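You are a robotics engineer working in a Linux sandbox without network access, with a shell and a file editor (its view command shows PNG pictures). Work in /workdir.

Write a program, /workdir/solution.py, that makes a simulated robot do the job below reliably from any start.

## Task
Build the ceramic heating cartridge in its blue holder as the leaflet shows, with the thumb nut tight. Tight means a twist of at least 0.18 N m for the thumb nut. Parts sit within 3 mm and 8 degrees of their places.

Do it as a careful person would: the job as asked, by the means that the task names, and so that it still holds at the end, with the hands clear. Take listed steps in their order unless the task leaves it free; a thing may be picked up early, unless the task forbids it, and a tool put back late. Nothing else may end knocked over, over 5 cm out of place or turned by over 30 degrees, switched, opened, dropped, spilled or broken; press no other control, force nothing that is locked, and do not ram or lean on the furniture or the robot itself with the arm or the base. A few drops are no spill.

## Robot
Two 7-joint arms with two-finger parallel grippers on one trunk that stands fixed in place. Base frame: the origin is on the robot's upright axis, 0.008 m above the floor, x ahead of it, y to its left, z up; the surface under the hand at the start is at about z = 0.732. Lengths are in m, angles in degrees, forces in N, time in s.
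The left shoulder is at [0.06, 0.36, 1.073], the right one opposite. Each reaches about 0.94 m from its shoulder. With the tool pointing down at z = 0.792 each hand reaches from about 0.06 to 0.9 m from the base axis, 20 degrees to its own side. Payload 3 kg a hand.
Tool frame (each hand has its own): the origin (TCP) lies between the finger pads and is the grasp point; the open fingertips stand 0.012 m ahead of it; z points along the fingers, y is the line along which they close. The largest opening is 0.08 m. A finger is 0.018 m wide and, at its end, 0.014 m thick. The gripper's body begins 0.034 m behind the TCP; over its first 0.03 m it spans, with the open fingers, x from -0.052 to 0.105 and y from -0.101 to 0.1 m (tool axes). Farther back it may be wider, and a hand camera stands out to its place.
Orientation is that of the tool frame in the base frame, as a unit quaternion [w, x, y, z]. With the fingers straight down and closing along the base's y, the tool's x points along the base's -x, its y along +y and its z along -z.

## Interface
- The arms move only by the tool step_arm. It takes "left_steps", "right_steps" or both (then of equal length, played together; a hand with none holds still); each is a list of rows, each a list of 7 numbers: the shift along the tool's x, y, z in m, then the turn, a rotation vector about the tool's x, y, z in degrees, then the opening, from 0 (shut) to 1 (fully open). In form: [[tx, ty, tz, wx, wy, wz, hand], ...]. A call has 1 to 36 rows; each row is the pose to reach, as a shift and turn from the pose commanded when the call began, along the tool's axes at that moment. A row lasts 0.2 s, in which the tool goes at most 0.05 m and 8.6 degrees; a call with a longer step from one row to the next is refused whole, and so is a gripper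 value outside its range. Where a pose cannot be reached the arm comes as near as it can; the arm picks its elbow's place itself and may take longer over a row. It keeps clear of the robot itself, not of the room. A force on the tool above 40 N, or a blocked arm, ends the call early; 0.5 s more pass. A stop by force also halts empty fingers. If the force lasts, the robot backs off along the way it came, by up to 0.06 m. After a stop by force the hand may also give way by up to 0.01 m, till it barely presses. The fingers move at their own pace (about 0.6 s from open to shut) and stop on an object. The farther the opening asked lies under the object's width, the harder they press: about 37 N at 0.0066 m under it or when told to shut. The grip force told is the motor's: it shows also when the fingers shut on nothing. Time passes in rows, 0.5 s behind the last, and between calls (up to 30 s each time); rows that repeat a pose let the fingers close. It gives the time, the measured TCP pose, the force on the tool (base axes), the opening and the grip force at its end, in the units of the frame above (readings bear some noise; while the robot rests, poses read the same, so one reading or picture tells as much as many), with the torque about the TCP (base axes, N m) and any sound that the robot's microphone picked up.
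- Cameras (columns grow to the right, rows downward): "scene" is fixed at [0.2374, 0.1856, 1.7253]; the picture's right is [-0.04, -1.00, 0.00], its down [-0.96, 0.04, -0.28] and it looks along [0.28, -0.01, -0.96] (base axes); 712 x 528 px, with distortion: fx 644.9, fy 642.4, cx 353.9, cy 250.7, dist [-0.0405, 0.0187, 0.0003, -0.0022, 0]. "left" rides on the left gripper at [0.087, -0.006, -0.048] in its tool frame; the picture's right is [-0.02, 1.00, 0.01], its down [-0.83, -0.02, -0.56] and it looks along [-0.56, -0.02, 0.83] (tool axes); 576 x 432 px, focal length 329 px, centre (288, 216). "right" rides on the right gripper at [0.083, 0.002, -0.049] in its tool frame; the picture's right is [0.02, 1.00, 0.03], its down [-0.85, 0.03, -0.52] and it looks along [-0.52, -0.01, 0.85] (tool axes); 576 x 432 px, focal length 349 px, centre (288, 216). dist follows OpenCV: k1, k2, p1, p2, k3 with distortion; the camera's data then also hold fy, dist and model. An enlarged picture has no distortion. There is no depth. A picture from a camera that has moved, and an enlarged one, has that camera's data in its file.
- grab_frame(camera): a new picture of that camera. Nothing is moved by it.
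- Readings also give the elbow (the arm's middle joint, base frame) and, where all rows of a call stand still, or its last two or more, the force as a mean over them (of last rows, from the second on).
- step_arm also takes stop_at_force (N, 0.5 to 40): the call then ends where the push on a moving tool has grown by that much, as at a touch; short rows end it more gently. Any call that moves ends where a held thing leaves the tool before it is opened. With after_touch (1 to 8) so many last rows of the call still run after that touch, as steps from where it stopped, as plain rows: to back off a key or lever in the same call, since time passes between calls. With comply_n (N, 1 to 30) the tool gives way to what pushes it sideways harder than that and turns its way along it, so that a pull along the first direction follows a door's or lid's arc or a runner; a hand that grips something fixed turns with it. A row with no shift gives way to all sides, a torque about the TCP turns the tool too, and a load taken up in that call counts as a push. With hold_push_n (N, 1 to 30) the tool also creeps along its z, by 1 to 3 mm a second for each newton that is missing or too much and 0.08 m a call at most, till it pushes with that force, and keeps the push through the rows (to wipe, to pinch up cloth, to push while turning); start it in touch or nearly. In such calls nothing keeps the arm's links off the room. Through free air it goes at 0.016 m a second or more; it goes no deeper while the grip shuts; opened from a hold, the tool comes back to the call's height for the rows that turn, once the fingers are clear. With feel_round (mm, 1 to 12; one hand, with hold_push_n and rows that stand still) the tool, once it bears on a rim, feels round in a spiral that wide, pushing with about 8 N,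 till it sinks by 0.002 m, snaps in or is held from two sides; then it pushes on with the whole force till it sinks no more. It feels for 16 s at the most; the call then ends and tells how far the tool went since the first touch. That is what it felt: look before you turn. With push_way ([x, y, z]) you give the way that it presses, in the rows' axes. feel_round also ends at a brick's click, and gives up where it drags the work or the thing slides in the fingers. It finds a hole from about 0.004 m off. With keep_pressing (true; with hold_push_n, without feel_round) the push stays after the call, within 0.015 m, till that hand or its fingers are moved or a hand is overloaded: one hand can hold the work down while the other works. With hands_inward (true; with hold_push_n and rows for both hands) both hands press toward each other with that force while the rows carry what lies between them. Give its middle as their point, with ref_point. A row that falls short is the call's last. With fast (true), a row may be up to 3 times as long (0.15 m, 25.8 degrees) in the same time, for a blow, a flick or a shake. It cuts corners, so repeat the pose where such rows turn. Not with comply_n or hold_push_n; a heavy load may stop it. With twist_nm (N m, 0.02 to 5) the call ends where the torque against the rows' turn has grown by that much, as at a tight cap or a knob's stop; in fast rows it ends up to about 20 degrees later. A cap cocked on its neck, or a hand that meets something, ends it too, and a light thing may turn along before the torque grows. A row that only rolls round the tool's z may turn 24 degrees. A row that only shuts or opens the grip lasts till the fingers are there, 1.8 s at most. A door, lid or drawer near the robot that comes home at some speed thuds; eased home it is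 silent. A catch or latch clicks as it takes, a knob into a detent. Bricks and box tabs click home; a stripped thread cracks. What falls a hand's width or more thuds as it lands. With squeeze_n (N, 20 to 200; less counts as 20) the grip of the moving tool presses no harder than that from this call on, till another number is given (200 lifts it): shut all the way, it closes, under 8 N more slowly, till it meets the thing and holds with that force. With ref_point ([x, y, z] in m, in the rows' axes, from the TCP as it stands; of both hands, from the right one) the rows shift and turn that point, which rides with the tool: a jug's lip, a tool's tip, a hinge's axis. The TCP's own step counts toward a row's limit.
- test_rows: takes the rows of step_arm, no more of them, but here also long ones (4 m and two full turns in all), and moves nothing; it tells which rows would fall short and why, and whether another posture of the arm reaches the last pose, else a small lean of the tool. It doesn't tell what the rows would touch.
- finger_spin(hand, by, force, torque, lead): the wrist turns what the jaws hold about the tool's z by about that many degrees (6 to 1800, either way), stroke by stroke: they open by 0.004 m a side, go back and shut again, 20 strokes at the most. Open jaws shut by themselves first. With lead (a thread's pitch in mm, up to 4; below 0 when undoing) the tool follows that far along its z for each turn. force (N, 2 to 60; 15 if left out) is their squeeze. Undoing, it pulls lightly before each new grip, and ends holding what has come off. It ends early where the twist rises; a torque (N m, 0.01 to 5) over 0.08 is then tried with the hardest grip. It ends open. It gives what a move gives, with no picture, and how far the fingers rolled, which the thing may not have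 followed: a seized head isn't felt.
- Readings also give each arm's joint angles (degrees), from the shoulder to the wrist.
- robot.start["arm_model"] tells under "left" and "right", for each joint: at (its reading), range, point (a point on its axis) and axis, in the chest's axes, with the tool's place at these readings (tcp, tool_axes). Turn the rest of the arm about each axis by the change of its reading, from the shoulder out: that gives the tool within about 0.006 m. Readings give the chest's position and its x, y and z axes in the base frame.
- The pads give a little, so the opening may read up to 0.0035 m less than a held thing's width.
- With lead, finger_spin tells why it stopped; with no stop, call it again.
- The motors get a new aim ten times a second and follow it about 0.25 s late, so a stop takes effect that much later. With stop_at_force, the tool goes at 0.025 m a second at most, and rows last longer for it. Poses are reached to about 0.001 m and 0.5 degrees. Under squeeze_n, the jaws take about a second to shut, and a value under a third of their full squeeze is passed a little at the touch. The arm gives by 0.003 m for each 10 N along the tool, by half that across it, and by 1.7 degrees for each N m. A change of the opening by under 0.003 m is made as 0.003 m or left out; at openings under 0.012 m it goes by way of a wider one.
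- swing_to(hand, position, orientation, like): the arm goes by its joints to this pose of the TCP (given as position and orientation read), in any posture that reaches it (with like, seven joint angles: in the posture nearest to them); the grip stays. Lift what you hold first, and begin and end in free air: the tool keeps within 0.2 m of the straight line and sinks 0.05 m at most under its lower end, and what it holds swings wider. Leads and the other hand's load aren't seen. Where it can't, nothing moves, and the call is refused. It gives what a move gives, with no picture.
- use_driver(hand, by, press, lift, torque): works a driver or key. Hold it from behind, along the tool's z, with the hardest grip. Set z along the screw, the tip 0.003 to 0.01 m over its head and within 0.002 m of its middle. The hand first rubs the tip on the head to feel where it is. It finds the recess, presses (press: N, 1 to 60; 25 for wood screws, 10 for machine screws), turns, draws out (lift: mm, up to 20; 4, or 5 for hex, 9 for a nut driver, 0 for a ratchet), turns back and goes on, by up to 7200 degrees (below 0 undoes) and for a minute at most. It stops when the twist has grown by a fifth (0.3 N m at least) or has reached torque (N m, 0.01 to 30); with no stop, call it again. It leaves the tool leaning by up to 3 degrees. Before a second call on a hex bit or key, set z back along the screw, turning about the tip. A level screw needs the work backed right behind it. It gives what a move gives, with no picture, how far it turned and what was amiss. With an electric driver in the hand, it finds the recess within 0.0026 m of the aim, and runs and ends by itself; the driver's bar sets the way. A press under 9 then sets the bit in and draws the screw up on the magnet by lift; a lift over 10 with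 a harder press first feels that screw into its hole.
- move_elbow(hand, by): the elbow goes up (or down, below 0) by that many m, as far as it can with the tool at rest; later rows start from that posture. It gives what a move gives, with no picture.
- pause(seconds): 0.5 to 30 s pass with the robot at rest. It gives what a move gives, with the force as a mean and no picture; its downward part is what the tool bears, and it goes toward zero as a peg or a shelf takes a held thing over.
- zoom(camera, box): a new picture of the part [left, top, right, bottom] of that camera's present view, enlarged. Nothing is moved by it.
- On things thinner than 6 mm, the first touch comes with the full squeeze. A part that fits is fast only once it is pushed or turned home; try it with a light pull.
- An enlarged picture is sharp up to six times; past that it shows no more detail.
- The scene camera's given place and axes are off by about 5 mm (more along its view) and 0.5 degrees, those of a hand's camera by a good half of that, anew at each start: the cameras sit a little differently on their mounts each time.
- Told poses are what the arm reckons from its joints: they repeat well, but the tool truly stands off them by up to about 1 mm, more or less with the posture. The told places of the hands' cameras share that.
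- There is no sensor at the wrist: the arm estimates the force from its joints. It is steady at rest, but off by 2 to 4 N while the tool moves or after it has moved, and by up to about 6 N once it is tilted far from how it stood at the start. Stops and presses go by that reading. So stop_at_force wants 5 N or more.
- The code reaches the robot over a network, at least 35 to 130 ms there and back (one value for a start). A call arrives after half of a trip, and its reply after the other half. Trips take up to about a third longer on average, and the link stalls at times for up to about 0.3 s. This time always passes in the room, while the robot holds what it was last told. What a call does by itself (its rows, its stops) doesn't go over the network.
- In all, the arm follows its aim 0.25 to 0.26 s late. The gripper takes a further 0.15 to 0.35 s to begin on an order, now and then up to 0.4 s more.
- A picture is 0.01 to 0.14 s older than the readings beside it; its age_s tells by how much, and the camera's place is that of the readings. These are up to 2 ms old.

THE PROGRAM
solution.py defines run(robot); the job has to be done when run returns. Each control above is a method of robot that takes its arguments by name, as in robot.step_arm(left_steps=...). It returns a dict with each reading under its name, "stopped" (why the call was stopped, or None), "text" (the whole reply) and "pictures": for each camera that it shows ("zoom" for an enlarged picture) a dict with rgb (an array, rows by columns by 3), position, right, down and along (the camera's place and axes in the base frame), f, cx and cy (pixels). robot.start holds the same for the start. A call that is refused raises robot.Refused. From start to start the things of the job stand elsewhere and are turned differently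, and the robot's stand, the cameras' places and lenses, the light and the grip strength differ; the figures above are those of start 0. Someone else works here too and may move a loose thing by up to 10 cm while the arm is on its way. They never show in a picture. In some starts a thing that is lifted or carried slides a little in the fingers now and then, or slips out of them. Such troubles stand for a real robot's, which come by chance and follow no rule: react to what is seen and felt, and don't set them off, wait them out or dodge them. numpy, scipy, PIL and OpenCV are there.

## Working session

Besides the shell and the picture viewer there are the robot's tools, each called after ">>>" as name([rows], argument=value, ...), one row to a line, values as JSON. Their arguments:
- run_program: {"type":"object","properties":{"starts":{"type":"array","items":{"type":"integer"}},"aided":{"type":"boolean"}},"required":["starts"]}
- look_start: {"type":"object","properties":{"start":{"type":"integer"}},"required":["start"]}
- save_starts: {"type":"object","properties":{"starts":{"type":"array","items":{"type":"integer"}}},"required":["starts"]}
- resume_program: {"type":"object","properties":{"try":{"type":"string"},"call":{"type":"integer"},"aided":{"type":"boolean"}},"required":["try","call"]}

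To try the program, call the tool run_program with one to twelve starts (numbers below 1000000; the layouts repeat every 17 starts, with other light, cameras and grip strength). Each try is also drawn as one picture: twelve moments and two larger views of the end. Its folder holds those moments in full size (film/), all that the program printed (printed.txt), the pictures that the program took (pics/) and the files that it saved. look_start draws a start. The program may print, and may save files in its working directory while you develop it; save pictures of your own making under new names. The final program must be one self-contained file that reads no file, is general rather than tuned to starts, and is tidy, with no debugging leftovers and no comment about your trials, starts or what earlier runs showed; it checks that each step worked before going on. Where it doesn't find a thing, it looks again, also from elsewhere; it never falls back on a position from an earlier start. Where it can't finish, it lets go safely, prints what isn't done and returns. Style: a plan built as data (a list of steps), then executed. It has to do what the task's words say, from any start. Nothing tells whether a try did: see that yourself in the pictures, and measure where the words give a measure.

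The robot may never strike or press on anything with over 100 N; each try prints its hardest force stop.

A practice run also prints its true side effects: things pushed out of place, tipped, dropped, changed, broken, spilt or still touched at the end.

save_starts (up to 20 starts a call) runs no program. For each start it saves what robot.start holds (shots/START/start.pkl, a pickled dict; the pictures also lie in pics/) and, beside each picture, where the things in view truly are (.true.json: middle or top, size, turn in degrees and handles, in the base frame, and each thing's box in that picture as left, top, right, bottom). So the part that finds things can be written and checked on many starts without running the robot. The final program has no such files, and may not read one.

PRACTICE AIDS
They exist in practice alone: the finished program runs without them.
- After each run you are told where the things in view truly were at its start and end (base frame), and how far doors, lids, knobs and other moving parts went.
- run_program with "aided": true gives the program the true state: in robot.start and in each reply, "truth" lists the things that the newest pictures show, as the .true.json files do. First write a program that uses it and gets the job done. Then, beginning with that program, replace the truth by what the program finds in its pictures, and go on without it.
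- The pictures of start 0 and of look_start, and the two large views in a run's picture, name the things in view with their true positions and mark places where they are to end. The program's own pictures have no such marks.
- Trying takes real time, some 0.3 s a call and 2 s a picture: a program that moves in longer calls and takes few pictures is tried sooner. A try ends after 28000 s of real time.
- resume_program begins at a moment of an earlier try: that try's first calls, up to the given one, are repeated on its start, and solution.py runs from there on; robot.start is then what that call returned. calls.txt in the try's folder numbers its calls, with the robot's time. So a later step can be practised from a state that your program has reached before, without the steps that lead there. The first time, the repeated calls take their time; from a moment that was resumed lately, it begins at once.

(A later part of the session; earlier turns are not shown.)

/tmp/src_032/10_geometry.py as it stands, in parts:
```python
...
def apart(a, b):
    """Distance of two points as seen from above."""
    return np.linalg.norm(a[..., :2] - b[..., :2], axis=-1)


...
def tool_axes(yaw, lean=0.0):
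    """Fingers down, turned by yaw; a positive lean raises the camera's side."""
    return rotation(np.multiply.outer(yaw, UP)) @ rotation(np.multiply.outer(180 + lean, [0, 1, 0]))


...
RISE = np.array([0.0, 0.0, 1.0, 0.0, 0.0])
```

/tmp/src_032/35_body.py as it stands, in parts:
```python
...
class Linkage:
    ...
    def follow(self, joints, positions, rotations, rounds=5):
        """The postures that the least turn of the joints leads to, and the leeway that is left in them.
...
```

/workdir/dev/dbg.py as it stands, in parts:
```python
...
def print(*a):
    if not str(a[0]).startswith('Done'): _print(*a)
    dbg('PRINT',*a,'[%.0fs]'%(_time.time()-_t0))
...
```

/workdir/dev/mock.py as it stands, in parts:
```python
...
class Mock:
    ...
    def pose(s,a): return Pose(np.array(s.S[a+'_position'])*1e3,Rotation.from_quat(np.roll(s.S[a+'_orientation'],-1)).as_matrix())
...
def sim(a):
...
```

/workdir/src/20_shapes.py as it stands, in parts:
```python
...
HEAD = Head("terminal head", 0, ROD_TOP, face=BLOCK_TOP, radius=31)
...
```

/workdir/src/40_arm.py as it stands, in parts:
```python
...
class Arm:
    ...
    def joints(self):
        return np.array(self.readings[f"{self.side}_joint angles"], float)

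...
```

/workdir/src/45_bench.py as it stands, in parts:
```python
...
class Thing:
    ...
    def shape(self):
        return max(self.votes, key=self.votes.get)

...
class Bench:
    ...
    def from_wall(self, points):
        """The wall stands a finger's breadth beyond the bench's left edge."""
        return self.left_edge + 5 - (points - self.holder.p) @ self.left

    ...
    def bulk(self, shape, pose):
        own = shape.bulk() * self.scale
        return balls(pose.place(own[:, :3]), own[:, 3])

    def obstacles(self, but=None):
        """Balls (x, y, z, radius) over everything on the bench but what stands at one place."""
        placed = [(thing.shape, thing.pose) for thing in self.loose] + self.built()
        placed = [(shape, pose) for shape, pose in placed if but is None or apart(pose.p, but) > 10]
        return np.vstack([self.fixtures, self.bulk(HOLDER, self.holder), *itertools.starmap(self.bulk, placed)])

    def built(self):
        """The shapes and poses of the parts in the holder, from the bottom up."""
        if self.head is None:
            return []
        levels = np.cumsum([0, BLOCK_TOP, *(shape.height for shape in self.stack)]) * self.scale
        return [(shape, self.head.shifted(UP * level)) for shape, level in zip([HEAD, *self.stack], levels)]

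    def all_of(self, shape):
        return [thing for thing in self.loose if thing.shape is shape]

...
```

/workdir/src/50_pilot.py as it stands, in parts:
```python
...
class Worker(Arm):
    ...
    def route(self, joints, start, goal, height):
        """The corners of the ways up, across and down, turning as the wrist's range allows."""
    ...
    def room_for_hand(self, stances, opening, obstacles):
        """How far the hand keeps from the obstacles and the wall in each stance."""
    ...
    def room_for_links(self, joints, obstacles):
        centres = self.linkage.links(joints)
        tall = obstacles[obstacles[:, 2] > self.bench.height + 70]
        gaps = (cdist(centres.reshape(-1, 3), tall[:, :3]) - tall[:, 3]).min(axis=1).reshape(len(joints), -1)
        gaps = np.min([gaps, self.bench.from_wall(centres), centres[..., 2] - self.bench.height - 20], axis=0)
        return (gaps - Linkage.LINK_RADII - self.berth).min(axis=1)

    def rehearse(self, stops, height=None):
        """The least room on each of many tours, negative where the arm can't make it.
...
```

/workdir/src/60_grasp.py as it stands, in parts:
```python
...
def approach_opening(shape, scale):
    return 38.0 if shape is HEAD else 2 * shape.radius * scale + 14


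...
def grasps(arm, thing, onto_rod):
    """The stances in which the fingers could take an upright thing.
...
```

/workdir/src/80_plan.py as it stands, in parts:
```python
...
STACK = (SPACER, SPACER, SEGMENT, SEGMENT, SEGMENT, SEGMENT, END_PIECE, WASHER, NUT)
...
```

>>> run_program(starts=[70001,70002,70003,70004,70005,70006,70007,70008,70009,70010,70011,70012])

```text
start 70001: the program ran to its end; ended at 745 s after 479 calls; force stops 0; side effects: none; picture: runs/059_start70001/film.png
truly, at the start (base frame, m): terminal head middle [0.372, 0.215, 0.834], turned -98.0 degrees; white spacer middle [0.405, 0.459, 0.747], turned 175.0 degrees; white spacer middle [0.443, 0.265, 0.747], turned 124.0 degrees; wound segment middle [0.636, -0.08, 0.747], turned -40.0 degrees; wound segment middle [0.445, 0.035, 0.747], turned -50.0 degrees; wound segment middle [0.537, 0.356, 0.747], turned 90.0 degrees; wound segment middle [0.533, 0.096, 0.747], turned 56.0 degrees; brown end piece middle [0.445, 0.34, 0.745], turned -16.0 degrees; thick washer middle [0.611, 0.261, 0.74], turned -85.0 degrees; thumb nut middle [0.542, -0.012, 0.745], turned -121.0 degrees; copper short element middle [0.772, -0.186, 0.802], turned -85.0 degrees; round cover middle [0.702, -0.394, 0.901], turned -85.0 degrees; cartridge leaflet middle [0.796, 0.313, 0.869], turned -83.0 degrees
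truly, at the end (base frame, m): terminal head middle [0.512, 0.221, 0.841], turned -86.0 degrees; white spacer middle [0.512, 0.221, 0.782], turned -88.0 degrees; white spacer middle [0.512, 0.22, 0.803], turned 93.0 degrees; wound segment middle [0.511, 0.22, 0.824], turned -87.0 degrees; wound segment middle [0.512, 0.22, 0.846], turned -88.0 degrees; wound segment middle [0.511, 0.22, 0.888], turned 93.0 degrees; wound segment middle [0.512, 0.22, 0.867], turned 94.0 degrees; brown end piece middle [0.511, 0.22, 0.908], turned -88.0 degrees; thick washer middle [0.512, 0.22, 0.92], turned -88.0 degrees; thumb nut middle [0.512, 0.221, 0.933], turned 134.0 degrees; round cover middle [0.702, -0.394, 0.901], turned -85.0 degrees; small boiler middle [0.713, -0.393, 0.812], turned -85.0 degrees; cartridge leaflet middle [0.796, 0.313, 0.869], turned -83.0 degrees
Trouble with 'put a white spacer on the rod': the white spacer is not in the fingers
The thumb nut withstands 0.25 N m.

start 70002: the program ran to its end; ended at 737 s after 498 calls; force stops 0; side effects: none; picture: runs/059_start70002/film.png
truly, at the start (base frame, m): terminal head middle [0.668, 0.412, 0.854], turned -24.0 degrees; white spacer middle [0.502, 0.449, 0.758], turned -9.0 degrees; white spacer middle [0.42, -0.065, 0.758], turned -78.0 degrees; wound segment middle [0.423, 0.307, 0.758], turned -152.0 degrees; wound segment middle [0.713, 0.312, 0.758], turned -154.0 degrees; wound segment middle [0.634, 0.154, 0.758], turned 147.0 degrees; wound segment middle [0.568, -0.091, 0.758], turned 123.0 degrees; brown end piece middle [0.442, 0.168, 0.756], turned -11.0 degrees; thick washer middle [0.451, 0.03, 0.751], turned -61.0 degrees; thumb nut middle [0.416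, 0.221, 0.756], turned 103.0 degrees; copper short element middle [0.765, -0.197, 0.811], turned -91.0 degrees; cartridge leaflet middle [0.867, 0.162, 0.889], turned -86.0 degrees; round cover middle [0.672, -0.395, 0.908], turned -91.0 degrees; small boiler middle [0.682, -0.396, 0.82], turned -91.0 degrees
truly, at the end (base frame, m): terminal head middle [0.553, 0.237, 0.862], turned -93.0 degrees; white spacer middle [0.553, 0.238, 0.82], turned 86.0 degrees; white spacer middle [0.553, 0.237, 0.797], turned -92.0 degrees; wound segment middle [0.552, 0.236, 0.891], turned -94.0 degrees; wound segment middle [0.553, 0.237, 0.915], turned -93.0 degrees; wound segment middle [0.552, 0.237, 0.844], turned 88.0 degrees; wound segment middle [0.552, 0.236, 0.868], turned 83.0 degrees; brown end piece middle [0.553, 0.237, 0.936], turned -94.0 degrees; thick washer middle [0.553, 0.236, 0.95], turned -53.0 degrees; thumb nut middle [0.553, 0.237, 0.964], turned 84.0 degrees; round cover middle [0.672, -0.395, 0.908], turned -91.0 degrees; small boiler middle [0.682, -0.396, 0.82], turned -91.0 degrees
Trouble with 'put a thick washer on the rod': the left arm was stopped on its way: stopped in row 5 (left hand): the held thing left the tool; the commanded pose is now the measured one
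The thumb nut withstands 0.41 N m.

start 70003: the program ran to its end; ended at 699 s after 510 calls; force stops 0; side effects: none; picture: runs/059_start70003/film.png
truly, at the start (base frame, m): terminal head middle [0.57, 0.3, 0.837], turned 6.0 degrees; white spacer middle [0.437, 0.231, 0.752], turned 98.0 degrees; white spacer middle [0.471, 0.29, 0.752], turned 171.0 degrees; wound segment middle [0.551, -0.086, 0.752], turned -86.0 degrees; wound segment middle [0.591, 0.084, 0.752], turned -34.0 degrees; wound segment middle [0.624, -0.029, 0.752], turned -167.0 degrees; wound segment middle [0.538, 0.045, 0.752], turned 130.0 degrees; brown end piece middle [0.713, 0.311, 0.75], turned 84.0 degrees; thick washer middle [0.679, 0.151, 0.745], turned -148.0 degrees; thumb nut middle [0.56, 0.363, 0.75], turned 109.0 degrees; copper short element middle [0.81, -0.216, 0.806], turned -87.0 degrees; round cover middle [0.73, -0.42, 0.903], turned -87.0 degrees
truly, at the end (base frame, m): terminal head middle [0.57, 0.203, 0.845], turned 91.0 degrees; white spacer middle [0.571, 0.204, 0.786], turned 91.0 degrees; white spacer middle [0.571, 0.202, 0.807], turned -90.0 degrees; wound segment middle [0.571, 0.204, 0.828], turned -90.0 degrees; wound segment middle [0.571, 0.203, 0.849], turned -90.0 degrees; wound segment middle [0.57, 0.202, 0.891], turned -90.0 degrees; wound segment middle [0.571, 0.204, 0.87], turned 90.0 degrees; brown end piece middle [0.571, 0.203, 0.91], turned 90.0 degrees; thick washer middle [0.57, 0.203, 0.923], turned -151.0 degrees; thumb nut middle [0.57, 0.203, 0.935], turned -68.0 degrees; round cover middle [0.73, -0.42, 0.903], turned -87.0 degrees; small boiler middle [0.741, -0.42, 0.816], turned -87.0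 degrees
The thumb nut withstands 0.24 N m.

start 70004: the program ran to its end; ended at 692 s after 406 calls; force stops 0; side effects: none; picture: runs/059_start70004/film.png
truly, at the start (base frame, m): terminal head middle [0.599, 0.609, 0.841], turned 152.0 degrees; white spacer middle [0.757, 0.208, 0.752], turned -164.0 degrees; white spacer middle [0.601, 0.261, 0.752], turned 168.0 degrees; wound segment middle [0.663, 0.438, 0.752], turned -11.0 degrees; wound segment middle [0.453, 0.298, 0.752], turned 152.0 degrees; wound segment middle [0.448, 0.613, 0.752], turned -172.0 degrees; wound segment middle [0.638, 0.126, 0.752], turned -20.0 degrees; brown end piece middle [0.661, 0.279, 0.75], turned -98.0 degrees; thick washer middle [0.576, 0.486, 0.745], turned -34.0 degrees; thumb nut middle [0.438, 0.392, 0.75], turned -19.0 degrees
truly, at the end (base frame, m): terminal head middle [0.564, 0.355, 0.849], turned 103.0 degrees; white spacer middle [0.565, 0.354, 0.81], turned -78.0 degrees; white spacer middle [0.564, 0.354, 0.788], turned -78.0 degrees; wound segment middle [0.564, 0.355, 0.876], turned -77.0 degrees; wound segment middle [0.565, 0.355, 0.832], turned 103.0 degrees; wound segment middle [0.565, 0.356, 0.898], turned 102.0 degrees; wound segment middle [0.564, 0.355, 0.854], turned -77.0 degrees; brown end piece middle [0.564, 0.356, 0.918], turned -78.0 degrees; thick washer middle [0.564, 0.356, 0.931], turned -37.0 degrees; thumb nut middle [0.564, 0.355, 0.944], turned 179.0 degrees
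The thumb nut withstands 0.40 N m.

start 70005: the program ran to its end; ended at 775 s after 553 calls; force stops 0; side effects: none; picture: runs/059_start70005/film.png
truly, at the start (base frame, m): terminal head middle [0.775, 0.107, 0.834], turned 85.0 degrees; white spacer middle [0.636, 0.204, 0.746], turned -118.0 degrees; white spacer middle [0.402, 0.006, 0.746], turned 81.0 degrees; wound segment middle [0.6, -0.057, 0.746], turned 14.0 degrees; wound segment middle [0.523, 0.101, 0.746], turned 127.0 degrees; wound segment middle [0.799, -0.183, 0.746], turned -45.0 degrees; wound segment middle [0.457, 0.15, 0.746], turned -34.0 degrees; brown end piece middle [0.723, 0.026, 0.745], turned 140.0 degrees; thick washer middle [0.507, -0.144, 0.74], turned 65.0 degrees; thumb nut middle [0.582, 0.337, 0.745], turned 164.0 degrees; copper short element middle [0.771, -0.384, 0.803], turned -98.0 degrees; cartridge leaflet middle [0.939, 0.034, 0.859], turned -98.0 degrees; round cover middle [0.653, -0.569, 0.905], turned -98.0 degrees
truly, at the end (base frame, m): terminal head middle [0.615, 0.073, 0.842], turned 80.0 degrees; white spacer middle [0.616, 0.072, 0.803], turned -100.0 degrees; white spacer middle [0.615, 0.073, 0.782], turned 80.0 degrees; wound segment middle [0.616, 0.073, 0.846], turned 80.0 degrees; wound segment middle [0.615, 0.073, 0.868], turned 83.0 degrees; wound segment middle [0.615, 0.072, 0.889], turned -101.0 degrees; wound segment middle [0.616, 0.073, 0.825], turned -100.0 degrees; brown end piece middle [0.615, 0.072, 0.909], turned 79.0 degrees; thick washer middle [0.615, 0.072, 0.922], turned 62.0 degrees; thumb nut middle [0.615, 0.073, 0.935], turned 106.0 degrees; round cover middle [0.653, -0.569, 0.905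], turned -98.0 degrees; small boiler middle [0.664, -0.571, 0.813], turned -98.0 degrees; copper short element middle [0.771, -0.384, 0.803], turned -98.0 degrees
Trouble with 'put a wound segment on the rod': the wound segment is not in the fingers
Trouble with 'put a wound segment on the rod': the left arm was stopped on its way: stopped in row 5 (left hand): the held thing left the tool; the commanded pose is now the measured one
The thumb nut withstands 0.43 N m.

start 70006: the program ran to its end; ended at 661 s after 410 calls; force stops 0; side effects: none; picture: runs/059_start70006/film.png
truly, at the start (base frame, m): terminal head middle [0.581, 0.374, 0.832], turned 145.0 degrees; white spacer middle [0.455, 0.036, 0.743], turned -6.0 degrees; white spacer middle [0.549, -0.019, 0.743], turned -20.0 degrees; wound segment middle [0.642, 0.276, 0.743], turned -119.0 degrees; wound segment middle [0.456, 0.297, 0.743], turned -61.0 degrees; wound segment middle [0.594, 0.135, 0.743], turned -146.0 degrees; wound segment middle [0.675, 0.063, 0.743], turned 99.0 degrees; brown end piece middle [0.417, 0.139, 0.741], turned 7.0 degrees; thick washer middle [0.763, -0.013, 0.736], turned 139.0 degrees; thumb nut middle [0.679, 0.159, 0.741], turned 83.0 degrees; cartridge leaflet middle [0.851, 0.294, 0.868], turned -84.0 degrees
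truly, at the end (base frame, m): terminal head middle [0.539, 0.214, 0.841], turned 90.0 degrees; brown end piece middle [0.539, 0.214, 0.91], turned 89.0 degrees; thick washer middle [0.54, 0.214, 0.923], turned 136.0 degrees; thumb nut middle [0.539, 0.214, 0.936], turned -156.0 degrees; round cover middle [0.694, -0.411, 0.898], turned -88.0 degrees; small boiler middle [0.705, -0.41, 0.808], turned -88.0 degrees; cartridge leaflet middle [0.851, 0.294, 0.868], turned -84.0 degrees
The thumb nut withstands 0.41 N m.

start 70007: the program ran to its end; ended at 772 s after 521 calls; force stops 0; side effects: none; picture: runs/059_start70007/film.png
truly, at the start (base frame, m): terminal head middle [0.488, 0.299, 0.844], turned 32.0 degrees; white spacer middle [0.526, 0.437, 0.749], turned 0.0 degrees; white spacer middle [0.652, 0.352, 0.749], turned -136.0 degrees; wound segment middle [0.445, 0.01, 0.749], turned -142.0 degrees; wound segment middle [0.585, 0.114, 0.749], turned 157.0 degrees; wound segment middle [0.446, 0.42, 0.749], turned -104.0 degrees; wound segment middle [0.631, 0.146, 0.749], turned -117.0 degrees; brown end piece middle [0.588, 0.486, 0.747], turned -3.0 degrees; thick washer middle [0.708, 0.016, 0.742], turned 120.0 degrees; thumb nut middle [0.356, 0.538, 0.747], turned 14.0 degrees; round cover middle [0.83, -0.277, 0.904], turned -79.0 degrees; copper short element middle [0.879, -0.063, 0.804], turned -79.0 degrees
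truly, at the end (base frame, m): terminal head middle [0.58, 0.316, 0.852], turned 99.0 degrees; white spacer middle [0.58, 0.316, 0.787], turned -81.0 degrees; white spacer middle [0.58, 0.317, 0.811], turned -81.0 degrees; wound segment middle [0.58, 0.316, 0.834], turned -82.0 degrees; wound segment middle [0.581, 0.316, 0.881], turned 99.0 degrees; wound segment middle [0.58, 0.317, 0.857], turned -81.0 degrees; wound segment middle [0.58, 0.316, 0.904], turned -81.0 degrees; brown end piece middle [0.58, 0.317, 0.925], turned -81.0 degrees; thick washer middle [0.581, 0.317, 0.939], turned 119.0 degrees; thumb nut middle [0.58, 0.316, 0.953], turned -99.0 degrees; cartridge leaflet middle [0.847, 0.397, 0.88], turned -79.0 degrees
The thumb nut withstands 0.41 N m.

start 70008: the program ran to its end; ended at 774 s after 481 calls; force stops 0; side effects: none; picture: runs/059_start70008/film.png
truly, at the start (base frame, m): terminal head middle [0.452, 0.193, 0.834], turned 123.0 degrees; white spacer middle [0.613, -0.2, 0.742], turned 119.0 degrees; white spacer middle [0.587, 0.015, 0.742], turned 167.0 degrees; wound segment middle [0.416, 0.141, 0.742], turned 167.0 degrees; wound segment middle [0.494, -0.156, 0.742], turned -136.0 degrees; wound segment middle [0.509, 0.124, 0.742], turned -106.0 degrees; wound segment middle [0.651, 0.437, 0.742], turned 6.0 degrees; brown end piece middle [0.691, 0.251, 0.74], turned -175.0 degrees; thick washer middle [0.691, 0.143, 0.735], turned 58.0 degrees; thumb nut middle [0.683, 0.324, 0.74], turned 81.0 degrees; copper short element middle [0.767, -0.294, 0.796], turned -99.0 degrees; cartridge leaflet middle [0.939, 0.196, 0.871], turned -96.0 degrees
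truly, at the end (base frame, m): terminal head middle [0.617, 0.165, 0.842], turned 79.0 degrees; white spacer middle [0.618, 0.165, 0.779], turned 79.0 degrees; white spacer middle [0.617, 0.165, 0.802], turned 79.0 degrees; wound segment middle [0.617, 0.165, 0.869], turned -101.0 degrees; wound segment middle [0.618, 0.165, 0.892], turned 79.0 degrees; wound segment middle [0.618, 0.165, 0.824], turned -100.0 degrees; wound segment middle [0.618, 0.165, 0.847], turned -101.0 degrees; brown end piece middle [0.618, 0.166, 0.912], turned -101.0 degrees; thick washer middle [0.618, 0.165, 0.926], turned 64.0 degrees; thumb nut middle [0.617, 0.165, 0.939], turned -102.0 degrees; round cover middle [0.647, -0.477, 0.895], turned -99.0 degrees; small boiler middle [0.657, -0.479, 0.806], turned -99.0 degrees; copper short element middle [0.767, -0.294, 0.796], turned -99.0 degrees
Trouble with 'put a wound segment on the rod': the left arm was stopped on its way: stopped in row 5 (left hand): the held thing left the tool; the commanded pose is now the measured one
The thumb nut withstands 0.45 N m.

start 70009: the program ran to its end; ended at 772 s after 546 calls; force stops 0; side effects: none; picture: runs/059_start70009/film.png
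truly, at the start (base frame, m): terminal head middle [0.639, 0.379, 0.841], turned -13.0 degrees; white spacer middle [0.454, 0.081, 0.756], turned -14.0 degrees; white spacer middle [0.691, 0.321, 0.756], turned 24.0 degrees; wound segment middle [0.449, 0.169, 0.756], turned -91.0 degrees; wound segment middle [0.576, -0.037, 0.756], turned 111.0 degrees; wound segment middle [0.717, 0.091, 0.756], turned -148.0 degrees; wound segment middle [0.739, 0.005, 0.756], turned -53.0 degrees; brown end piece middle [0.741, 0.231, 0.755], turned -18.0 degrees; thick washer middle [0.676, 0.184, 0.75], turned -59.0 degrees; thumb nut middle [0.661, 0.074, 0.755], turned -155.0 degrees; cartridge leaflet middle [0.891, 0.082, 0.873], turned -100.0 degrees; copper short element middle [0.804, -0.274, 0.815], turned -94.0 degrees
truly, at the end (base frame, m): terminal head middle [0.611, 0.169, 0.848], turned -96.0 degrees; white spacer middle [0.612, 0.169, 0.79], turned -97.0 degrees; brown end piece middle [0.61, 0.168, 0.913], turned -97.0 degrees; thick washer middle [0.611, 0.168, 0.925], turned -88.0 degrees; thumb nut middle [0.611, 0.169, 0.937], turned -87.0 degrees; round cover middle [0.701, -0.468, 0.919], turned -94.0 degrees; small boiler middle [0.712, -0.469, 0.825], turned -94.0 degrees
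Trouble with 'put a thick washer on the rod': the left arm was stopped on its way: stopped in row 22 (left hand): the held thing left the tool; the commanded pose is now the measured one
The thumb nut withstands 0.23 N m.

start 70010: the program ran to its end; ended at 733 s after 544 calls; force stops 0; side effects: none; picture: runs/059_start70010/film.png
truly, at the start (base frame, m): terminal head middle [0.71, 0.404, 0.832], turned -155.0 degrees; white spacer middle [0.7, 0.234, 0.745], turned 126.0 degrees; white spacer middle [0.576, 0.053, 0.745], turned 150.0 degrees; wound segment middle [0.672, 0.484, 0.745], turned -108.0 degrees; wound segment middle [0.542, 0.466, 0.745], turned -116.0 degrees; wound segment middle [0.594, -0.019, 0.745], turned 168.0 degrees; wound segment middle [0.487, 0.245, 0.745], turned 68.0 degrees; brown end piece middle [0.543, 0.361, 0.743], turned 126.0 degrees; thick washer middle [0.409, 0.075, 0.738], turned 29.0 degrees; thumb nut middle [0.723, 0.096, 0.743], turned 99.0 degrees
truly, at the end (base frame, m): terminal head middle [0.595, 0.225, 0.84], turned -92.0 degrees; white spacer middle [0.595, 0.225, 0.801], turned 88.0 degrees; white spacer middle [0.595, 0.225, 0.78], turned 88.0 degrees; wound segment middle [0.595, 0.224, 0.866], turned 88.0 degrees; wound segment middle [0.595, 0.224, 0.845], turned -93.0 degrees; wound segment middle [0.595, 0.225, 0.823], turned -91.0 degrees; wound segment middle [0.595, 0.225, 0.888], turned 87.0 degrees; brown end piece middle [0.595, 0.224, 0.908], turned 87.0 degrees; thick washer middle [0.596, 0.225, 0.921], turned 26.0 degrees; thumb nut middle [0.595, 0.225, 0.933], turned 19.0 degrees; round cover middle [0.724, -0.405, 0.901], turned -90.0 degrees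; small boiler middle [0.735, -0.405, 0.81], turned -90.0 degrees
Trouble with 'calibrate the camera from close by': the white spacer was not seen clearly from enough sides
Trouble with 'put a white spacer on the rod': the white spacer is not in the fingers
Trouble with 'put a white spacer on the rod': the left arm was stopped on its way: stopped in row 6 (left hand): the held thing left the tool; the commanded pose is now the measured one
Trouble with 'put a wound segment on the rod': the wound segment is not in the fingers
The thumb nut withstands 0.46 N m.

start 70011: the program ran to its end; ended at 690 s after 487 calls; force stops 0; side effects: none; picture: runs/059_start70011/film.png
truly, at the start (base frame, m): terminal head middle [0.666, 0.293, 0.845], turned -27.0 degrees; white spacer middle [0.599, 0.027, 0.758], turned 140.0 degrees; white spacer middle [0.472, 0.362, 0.758], turned -71.0 degrees; wound segment middle [0.36, -0.082, 0.758], turned -65.0 degrees; wound segment middle [0.564, -0.033, 0.758], turned -3.0 degrees; wound segment middle [0.566, 0.36, 0.758], turned -144.0 degrees; wound segment middle [0.695, 0.112, 0.758], turned -52.0 degrees; brown end piece middle [0.735, 0.378, 0.756], turned -151.0 degrees; thick washer middle [0.659, -0.043, 0.751], turned 167.0 degrees; thumb nut middle [0.406, 0.13, 0.756], turned 48.0 degrees; copper short element middle [0.762, -0.276, 0.815], turned -96.0 degrees; cartridge leaflet middle [0.871, 0.03, 0.872], turned -90.0 degrees; round cover middle [0.653, -0.467, 0.918], turned -96.0 degrees; small boiler middle [0.664, -0.468, 0.825], turned -96.0 degrees
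truly, at the end (base frame, m): terminal head middle [0.584, 0.173, 0.853], turned -98.0 degrees; white spacer middle [0.585, 0.172, 0.815], turned 84.0 degrees; white spacer middle [0.585, 0.172, 0.793], turned -98.0 degrees; wound segment middle [0.585, 0.174, 0.879], turned -98.0 degrees; wound segment middle [0.584, 0.174, 0.836], turned 81.0 degrees; wound segment middle [0.584, 0.173, 0.858], turned -99.0 degrees; wound segment middle [0.585, 0.173, 0.901], turned -98.0 degrees; brown end piece middle [0.585, 0.173, 0.921], turned -98.0 degrees; thick washer middle [0.585, 0.173, 0.933], turned 165.0 degrees; thumb nut middle [0.584, 0.173, 0.946], turned 123.0 degrees; round cover middle [0.653, -0.467, 0.918], turned -96.0 degrees; small boiler middle [0.664, -0.468, 0.825], turned -96.0 degrees; copper short element middle [0.762, -0.276, 0.815], turned -96.0 degrees
Trouble with 'put a wound segment on the rod': the wound segment is not in the fingers
The thumb nut withstands 0.43 N m.

start 70012: the program ran to its end; ended at 602 s after 416 calls; force stops 0; side effects: none; picture: runs/059_start70012/film.png
truly, at the start (base frame, m): terminal head middle [0.517, 0.45, 0.836], turned 70.0 degrees; white spacer middle [0.542, 0.194, 0.746], turned -138.0 degrees; white spacer middle [0.666, 0.256, 0.746], turned 178.0 degrees; wound segment middle [0.457, 0.244, 0.746], turned -128.0 degrees; wound segment middle [0.416, 0.45, 0.746], turned -18.0 degrees; wound segment middle [0.639, 0.026, 0.746], turned -172.0 degrees; wound segment middle [0.598, 0.526, 0.746], turned -32.0 degrees; brown end piece middle [0.814, 0.124, 0.744], turned 5.0 degrees; thick washer middle [0.576, 0.084, 0.739], turned 123.0 degrees; thumb nut middle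 [0.711, 0.297, 0.744], turned 66.0 degrees
truly, at the end (base frame, m): terminal head middle [0.556, 0.333, 0.844], turned 102.0 degrees; brown end piece middle [0.556, 0.333, 0.913], turned -78.0 degrees; thick washer middle [0.556, 0.333, 0.926], turned 120.0 degrees; thumb nut middle [0.556, 0.333, 0.939], turned 21.0 degrees
The thumb nut withstands 0.45 N m.
```

```bash
cd /workdir && cat > /tmp/why.py <<'E'
import sys
__name__='x'
exec(open('/workdir/dev/mock.py').read())
for a in [eval(k) for k in sys.argv[1:]]:
    J=sim(a); B=J.bench; shape=[HEAD,*STACK][len(B.built())]; t=B.all_of(shape)[0]; O=B.obstacles(but=t.pose.p)
    low=O[O[:,2]<B.height+40]; print('  gap to obstacles %.0f wall %.0f'%((apart(low,t.pose.p)-low[:,3]).min()-shape.radius,B.from_wall(t.pose.p)))
    for arm in (J.arm,J.helper):
        S=grasps(arm,t,False); op=approach_opening(shape,B.scale)
        r=arm.room_for_hand(S,op,O); r2=arm.room_for_hand(S,op-8,O)
        print('  ',arm.side,'reach %.0f'%apart(t.pose.p,arm.linkage.shoulder),'hand ok',(r>=3).sum(),'max %.1f'%r.max(),'narrow',(r2>=3).sum(),'q',arm.joints.round())
        ok=S[r>=3]
        if len(ok):
            OO=np.vstack([O,arm.partner.bulk()]); q=np.tile(arm.joints,(len(ok),1)); st=np.tile(arm.pose.stance,(len(ok),1))
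            for c in arm.route(q,st,ok,B.travel_height)[1:]:
                for st in np.linspace(st,c,20)[1:]: q,l=arm.linkage.follow(q,st[:,:3],tool_axes(*st[:,3:].T))
            k=arm.room_for_links(q,OO); i=np.argsort(-np.minimum(l,k))[:3]
            print('     best',[(ok[j,3:].tolist(),round(l[j]),round(k[j]),round(arm.rehearse([(ok[j:j+1]+RISE*45,op,None),(ok[j:j+1],op,t.pose.p)])[0])) for j in i])
E
OMP_NUM_THREADS=1 python3 /tmp/why.py "11,2" "18,2" "26,2" "23,3" "24,3" "25,3" "24,1" | cut -c1-230
```

```text
(11, 2) ter15 whi45 >Lwhi0 >Lwhi0 whi45 wou45 wou15 wou0 FAIL neither hand can get at the wound segment [([136.0, -397.0], [771.0, 15.0])] rows 659 bad 0 6s
  gap to obstacles 14 wall 752
   left reach 790 hand ok 0 max -2.1 narrow 0 q [  2. -20. -12. 136.  -5.  63. -52.]
   right reach 804 hand ok 0 max -2.1 narrow 0 q [ 18. -31. -28. 142. -15.  66. -20.]
(18, 2) ter0 whi45 whi45 wou45 wou0 wou0 wou15 bro0 thi15 FAIL neither hand can get at the thumb nut [([-174.0, 315.0], [349.0, 592.0])] rows 870 bad 0 6s
  gap to obstacles 284 wall 40
   left reach 371 hand ok 0 max 2.8 narrow 0 q [-28. -20.  18. 136.   7.  64. -59.]
   right reach 995 hand ok 0 max 2.8 narrow 0 q [ 13. -29. -23. 142. -12.  65. -23.]
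(26, 2) ter0 whi45 >Lwhi30 >Lwhi30 whi45 wou45 wou45 wou0 FAIL neither hand can get at the wound segment [([236.0, 262.0], [789.0, 552.0])] rows 701 bad 0 5s
  gap to obstacles 54 wall 93
   left reach 754 hand ok 0 max 1.7 narrow 0 q [ -5. -19.   3. 136.   1.  63. -47.]
   right reach 1168 hand ok 0 max 1.7 narrow 0 q [ 12. -29. -22. 142. -12.  65. -23.]
(23, 3) ter0 whi45 whi45 wou45 wou45 wou0 wou-10 FAIL neither hand can get at the brown end piece [([279.0, -237.0], [880.0, 170.0])] rows 688 bad 0 7s
  gap to obstacles 22 wall 592
   left reach 842 hand ok 12 max 19.8 narrow 12 q [-17. -20.   5. 136.   2.  63. -58.]
     best [([225.0, 45.0], -1, 38, -1), ([240.0, 45.0], -99, 35, -99), ([255.0, 45.0], -99, 117, -99)]
   right reach 977 hand ok 12 max 19.8 narrow 12 q [ 18. -31. -28. 142. -15.  66. -20.]
     best [([225.0, 45.0], -99, 83, -99), ([240.0, 45.0], -99, 78, -99), ([255.0, 45.0], -99, 133, -99)]
(24, 3) ter0 >Lwhi-20 >Lwhi-20 whi45 FAIL the left arm has no free way to [ 480.  209. 1092.] [([159.0, -59.0], [784.0, -34.0])] rows 300 bad 0 6s
  gap to obstacles 19 wall 414
   left reach 824 hand ok 26 max 25.8 narrow 26 q [  15.   23.    6.  101. -144.  -15.  -47.]
     best [([135.0, 45.0], -99, -43, -99), ([150.0, 45.0], -99, -56, -99), ([165.0, 45.0], -99, -60, -99)]
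   right reach 794 hand ok 26 max 25.8 narrow 26 q [ -2. -27. -10. 143.  -5.  64. -29.]
     best [([210.0, 45.0], 15, 4, -62), ([210.0, 30.0], 31, 1, -62), ([195.0, 30.0], 35, -27, -74)]
(25, 3) ter0 whi45 whi45 wou45 wou0 wou30 FAIL neither hand can get at the wound segment [([165.0, 28.0], [814.0, 98.0])] rows 583 bad 0 18s
  gap to obstacles 34 wall 327
   left reach 798 hand ok 42 max 33.9 narrow 42 q [ 24. -18.  -7. 135.  -3.  63. -26.]
     best [([315.0, 0.0], -5, 15, -5), ([330.0, 0.0], -5, 15, -5), ([345.0, 0.0], -5, 15, -5)]
   right reach 883 hand ok 42 max 33.9 narrow 42 q [  0. -28. -12. 143.  -6.  64. -28.]
     best [([210.0, 45.0], -3, 0, -3), ([195.0, 45.0], -4, -38, -24), ([180.0, 45.0], -99, -56, -14)]
(24, 1) ter-20 >Rwhi0 >Rwhi0 whi45 FAIL neither hand can get at the white spacer [([149.0, 4.0], [786.0, 30.0])] rows 327 bad 0 20s
  gap to obstacles 27 wall 351
   left reach 797 hand ok 26 max 17.7 narrow 26 q [  9. -19.  10. 135.   4.  63. -28.]
     best [([15.0, 0.0], -2, 7, -2), ([0.0, 0.0], -2, 7, -2), ([345.0, 0.0], -2, 7, -2)]
   right reach 824 hand ok 26 max 17.7 narrow 26 q [ -0. -27. -12. 143.  -6.  64. -28.]
     best [([210.0, 30.0], 29, 6, 3), ([195.0, 30.0], 29, 1, 1), ([180.0, 30.0], 29, -23, -4)]
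```

```bash
cd /workdir && cat dev/build.sh && dev/build.sh final && wc -l solution.py && grep -n "dbg\|open(\|imwrite\|save(" solution.py | head; python3 -c "import ast,sys; ast.parse(open('solution.py').read()); print('ok')"; awk 'length>120' solution.py | wc -l
```

```text
#!/bin/bash
cd /workdir; if [ "$1" = final ]; then cat src/*.py > solution.py; else cat src/*.py dev/dbg.py $@ > solution.py; fi; python3 -m py_compile solution.py && wc -l solution.py
2044 solution.py
2044 solution.py
624:    return [place for place in places if bench.lies_open(place, view.pose.p)]
995:    def lies_open(self, place, eye):
1295:        return (view.shows(circle(place + UP * 14, 22, 8)[:, :3]).mean() > 0.7 and bench.lies_open(place, view.pose.p)
1301:                and (pose.tilt < 30 or bench.lies_open(place, view.pose.p)))
ok
0
```

```bash
cd /workdir && sed -n 1,140p solution.py && echo ...... && cat src/80*
```

```text
"""Builds the ceramic heating cartridge in its blue holder; the steps are listed in PLAN, at the end.

Things are found and measured by fitting their outlines to the pictures of the hands' cameras.
Lengths are in mm and angles in degrees. A stance is a hand's pose as (x, y, z, yaw, lean).
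"""
import contextlib
import functools
import itertools
from collections import Counter
from dataclasses import dataclass, replace
from typing import Callable

import cv2
import numpy as np
from scipy.ndimage import binary_fill_holes
from scipy.optimize import least_squares
from scipy.spatial.distance import cdist
from scipy.spatial.transform import Rotation


# ---------------------------------------------------------------- geometry

UP = np.array([0.0, 0.0, 1.0])
BENCH_HEIGHT = 732.0  # roughly; it is measured at run time


def unit(vector):
    return vector / np.maximum(np.linalg.norm(vector, axis=-1, keepdims=True), 1e-9)


def rotation(vector):
    return Rotation.from_rotvec(np.asarray(vector, float), degrees=True).as_matrix()


def rotation_vector(matrix):
    return Rotation.from_matrix(matrix).as_rotvec(degrees=True)


def wrap(angle, period=360.0):
    return (angle + period / 2) % period - period / 2


def bearing(vector):
    return np.degrees(np.arctan2(vector[..., 1], vector[..., 0]))


def heading(angle):
    return rotation(np.multiply.outer(angle, UP))[..., 0]


def apart(a, b):
    """Distance of two points as seen from above."""
    return np.linalg.norm(a[..., :2] - b[..., :2], axis=-1)


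def box_corners(x, y, z):
    return np.array(list(itertools.product(x, y, z)), float)


def balls(centres, radius):
    return np.insert(np.asarray(centres, float), 3, radius, axis=1)


def passing_gap(start, end, obstacles):
    """How far a straight line between two points keeps from some balls."""
    way, offsets = end - start, obstacles[:, :3] - start
    nearest = np.outer(np.clip(offsets @ way / max(way @ way, 1e-9), 0, 1), way)
    return np.min(np.linalg.norm(offsets - nearest, axis=1) - obstacles[:, 3], initial=np.inf)


def tool_axes(yaw, lean=0.0):
    """Fingers down, turned by yaw; a positive lean raises the camera's side."""
    return rotation(np.multiply.outer(yaw, UP)) @ rotation(np.multiply.outer(180 + lean, [0, 1, 0]))


class Pose:
    """A rigid placement: position p and axes R."""

    def __init__(self, p=(0, 0, 0), R=None):
        self.p = np.array(p, float)
        self.R = np.eye(3) if R is None else R

    def __matmul__(self, other):
        return Pose(self.place(other.p), self.R @ other.R)

    def inverse(self):
        return Pose(-self.p @ self.R, self.R.T)

    def place(self, points):
        return self.p + np.asarray(points, float) @ self.R.T

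    def local(self, points):
        return (points - self.p) @ self.R

    def shifted(self, by):
        return Pose(self.p + by, self.R)

    def at_height(self, z):
        return self.shifted(UP * (z - self.p[2]))

    def turned(self, vector, about=None):
        turn, about = rotation(vector), self.p if about is None else about
        return Pose(about + turn @ (self.p - about), turn @ self.R)

    def toward(self, other, share):
        turn = rotation(share * rotation_vector(other.R @ self.R.T))
        return Pose(self.p + share * (other.p - self.p), turn @ self.R)

    @property
    def yaw(self):
        return wrap(bearing(self.R[:, 1]) - 90)

    @property
    def tilt(self):
        return float(np.degrees(np.arccos(np.clip(self.R[2, 2], -1, 1))))

    @property
    def lean(self):
        """The lean of a tool, as tool_axes takes it."""
        return float(np.degrees(np.arctan2(self.R[2, 0], -self.R[2, 2])))

    @property
    def stance(self):
        """A tool's pose as x, y, z, yaw and lean."""
        return np.array([*self.p, self.yaw, self.lean])

    @staticmethod
    def of(stance):
        return Pose(stance[:3], tool_axes(*stance[3:]))


RISE = np.array([0.0, 0.0, 1.0, 0.0, 0.0])


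# ---------------------------------------------------------------- shapes of the kit
# Sizes are the kit's proportions; their common scale is measured at run time. A shape's frame
# stands in the middle of its underside. Its outline, for an eye given in that frame, is an array
# of rows (point, direction) along the edges that this eye can see.

ROD_TOP, THREAD_FOOT, PIN_TOP, BLOCK_TOP = 200.0, 185.0, 171.5, 28.0
......


# ---------------------------------------------------------------- the plan

@dataclass(frozen=True)
class Step:
    title: str
    action: Callable
    arguments: tuple = ()
    check: Callable = None


STACK = (SPACER, SPACER, SEGMENT, SEGMENT, SEGMENT, SEGMENT, END_PIECE, WASHER, NUT)
PLAN = [
    Step("find the holder", Job.find_holder),
    Step("survey the bench", Job.survey),
    Step("find the parts", Job.find_parts),
    Step("calibrate the camera from close by", Job.sharpen_sight),
    Step("seat the terminal head in the holder", Job.seat_head, check=Job.check_top_part),
    *(Step(f"put a {shape.name} on the rod", Job.thread, (shape,), Job.check_top_part) for shape in STACK),
    Step("screw the thumb nut tight", Job.tighten_nut, check=Job.check_nut),
    Step("take the hands away", Job.stand_clear),
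]
LET_GO = Step("let go and lift the hands", Job.recover)
ATTEMPTS = 6


def carry_out(job, step, refusal):
    """Does a step and checks it, trying again after a setback. Tells whether it worked."""
    for attempt in range(ATTEMPTS):
        try:
            if attempt:
                job.recover()
            if attempt == ATTEMPTS // 2 and job.bench.loose:
                job.start_afresh()
            step.action(job, *step.arguments)
            if step.check:
                step.check(job)
            return True
        except (Setback, DeadEnd, refusal, ValueError, IndexError, cv2.error) as trouble:
            print(f"Trouble with '{step.title}': {trouble}")
            if isinstance(trouble, DeadEnd):
                break
    return False


def run(robot):
    job = Job(robot, [HEAD, *STACK])
    for number, step in enumerate(PLAN):
        if not carry_out(job, step, robot.Refused):
            carry_out(job, LET_GO, robot.Refused)
            print("Not done:", "; ".join(step.title for step in PLAN[number:]))
            return
        print("Done:", step.title)
```

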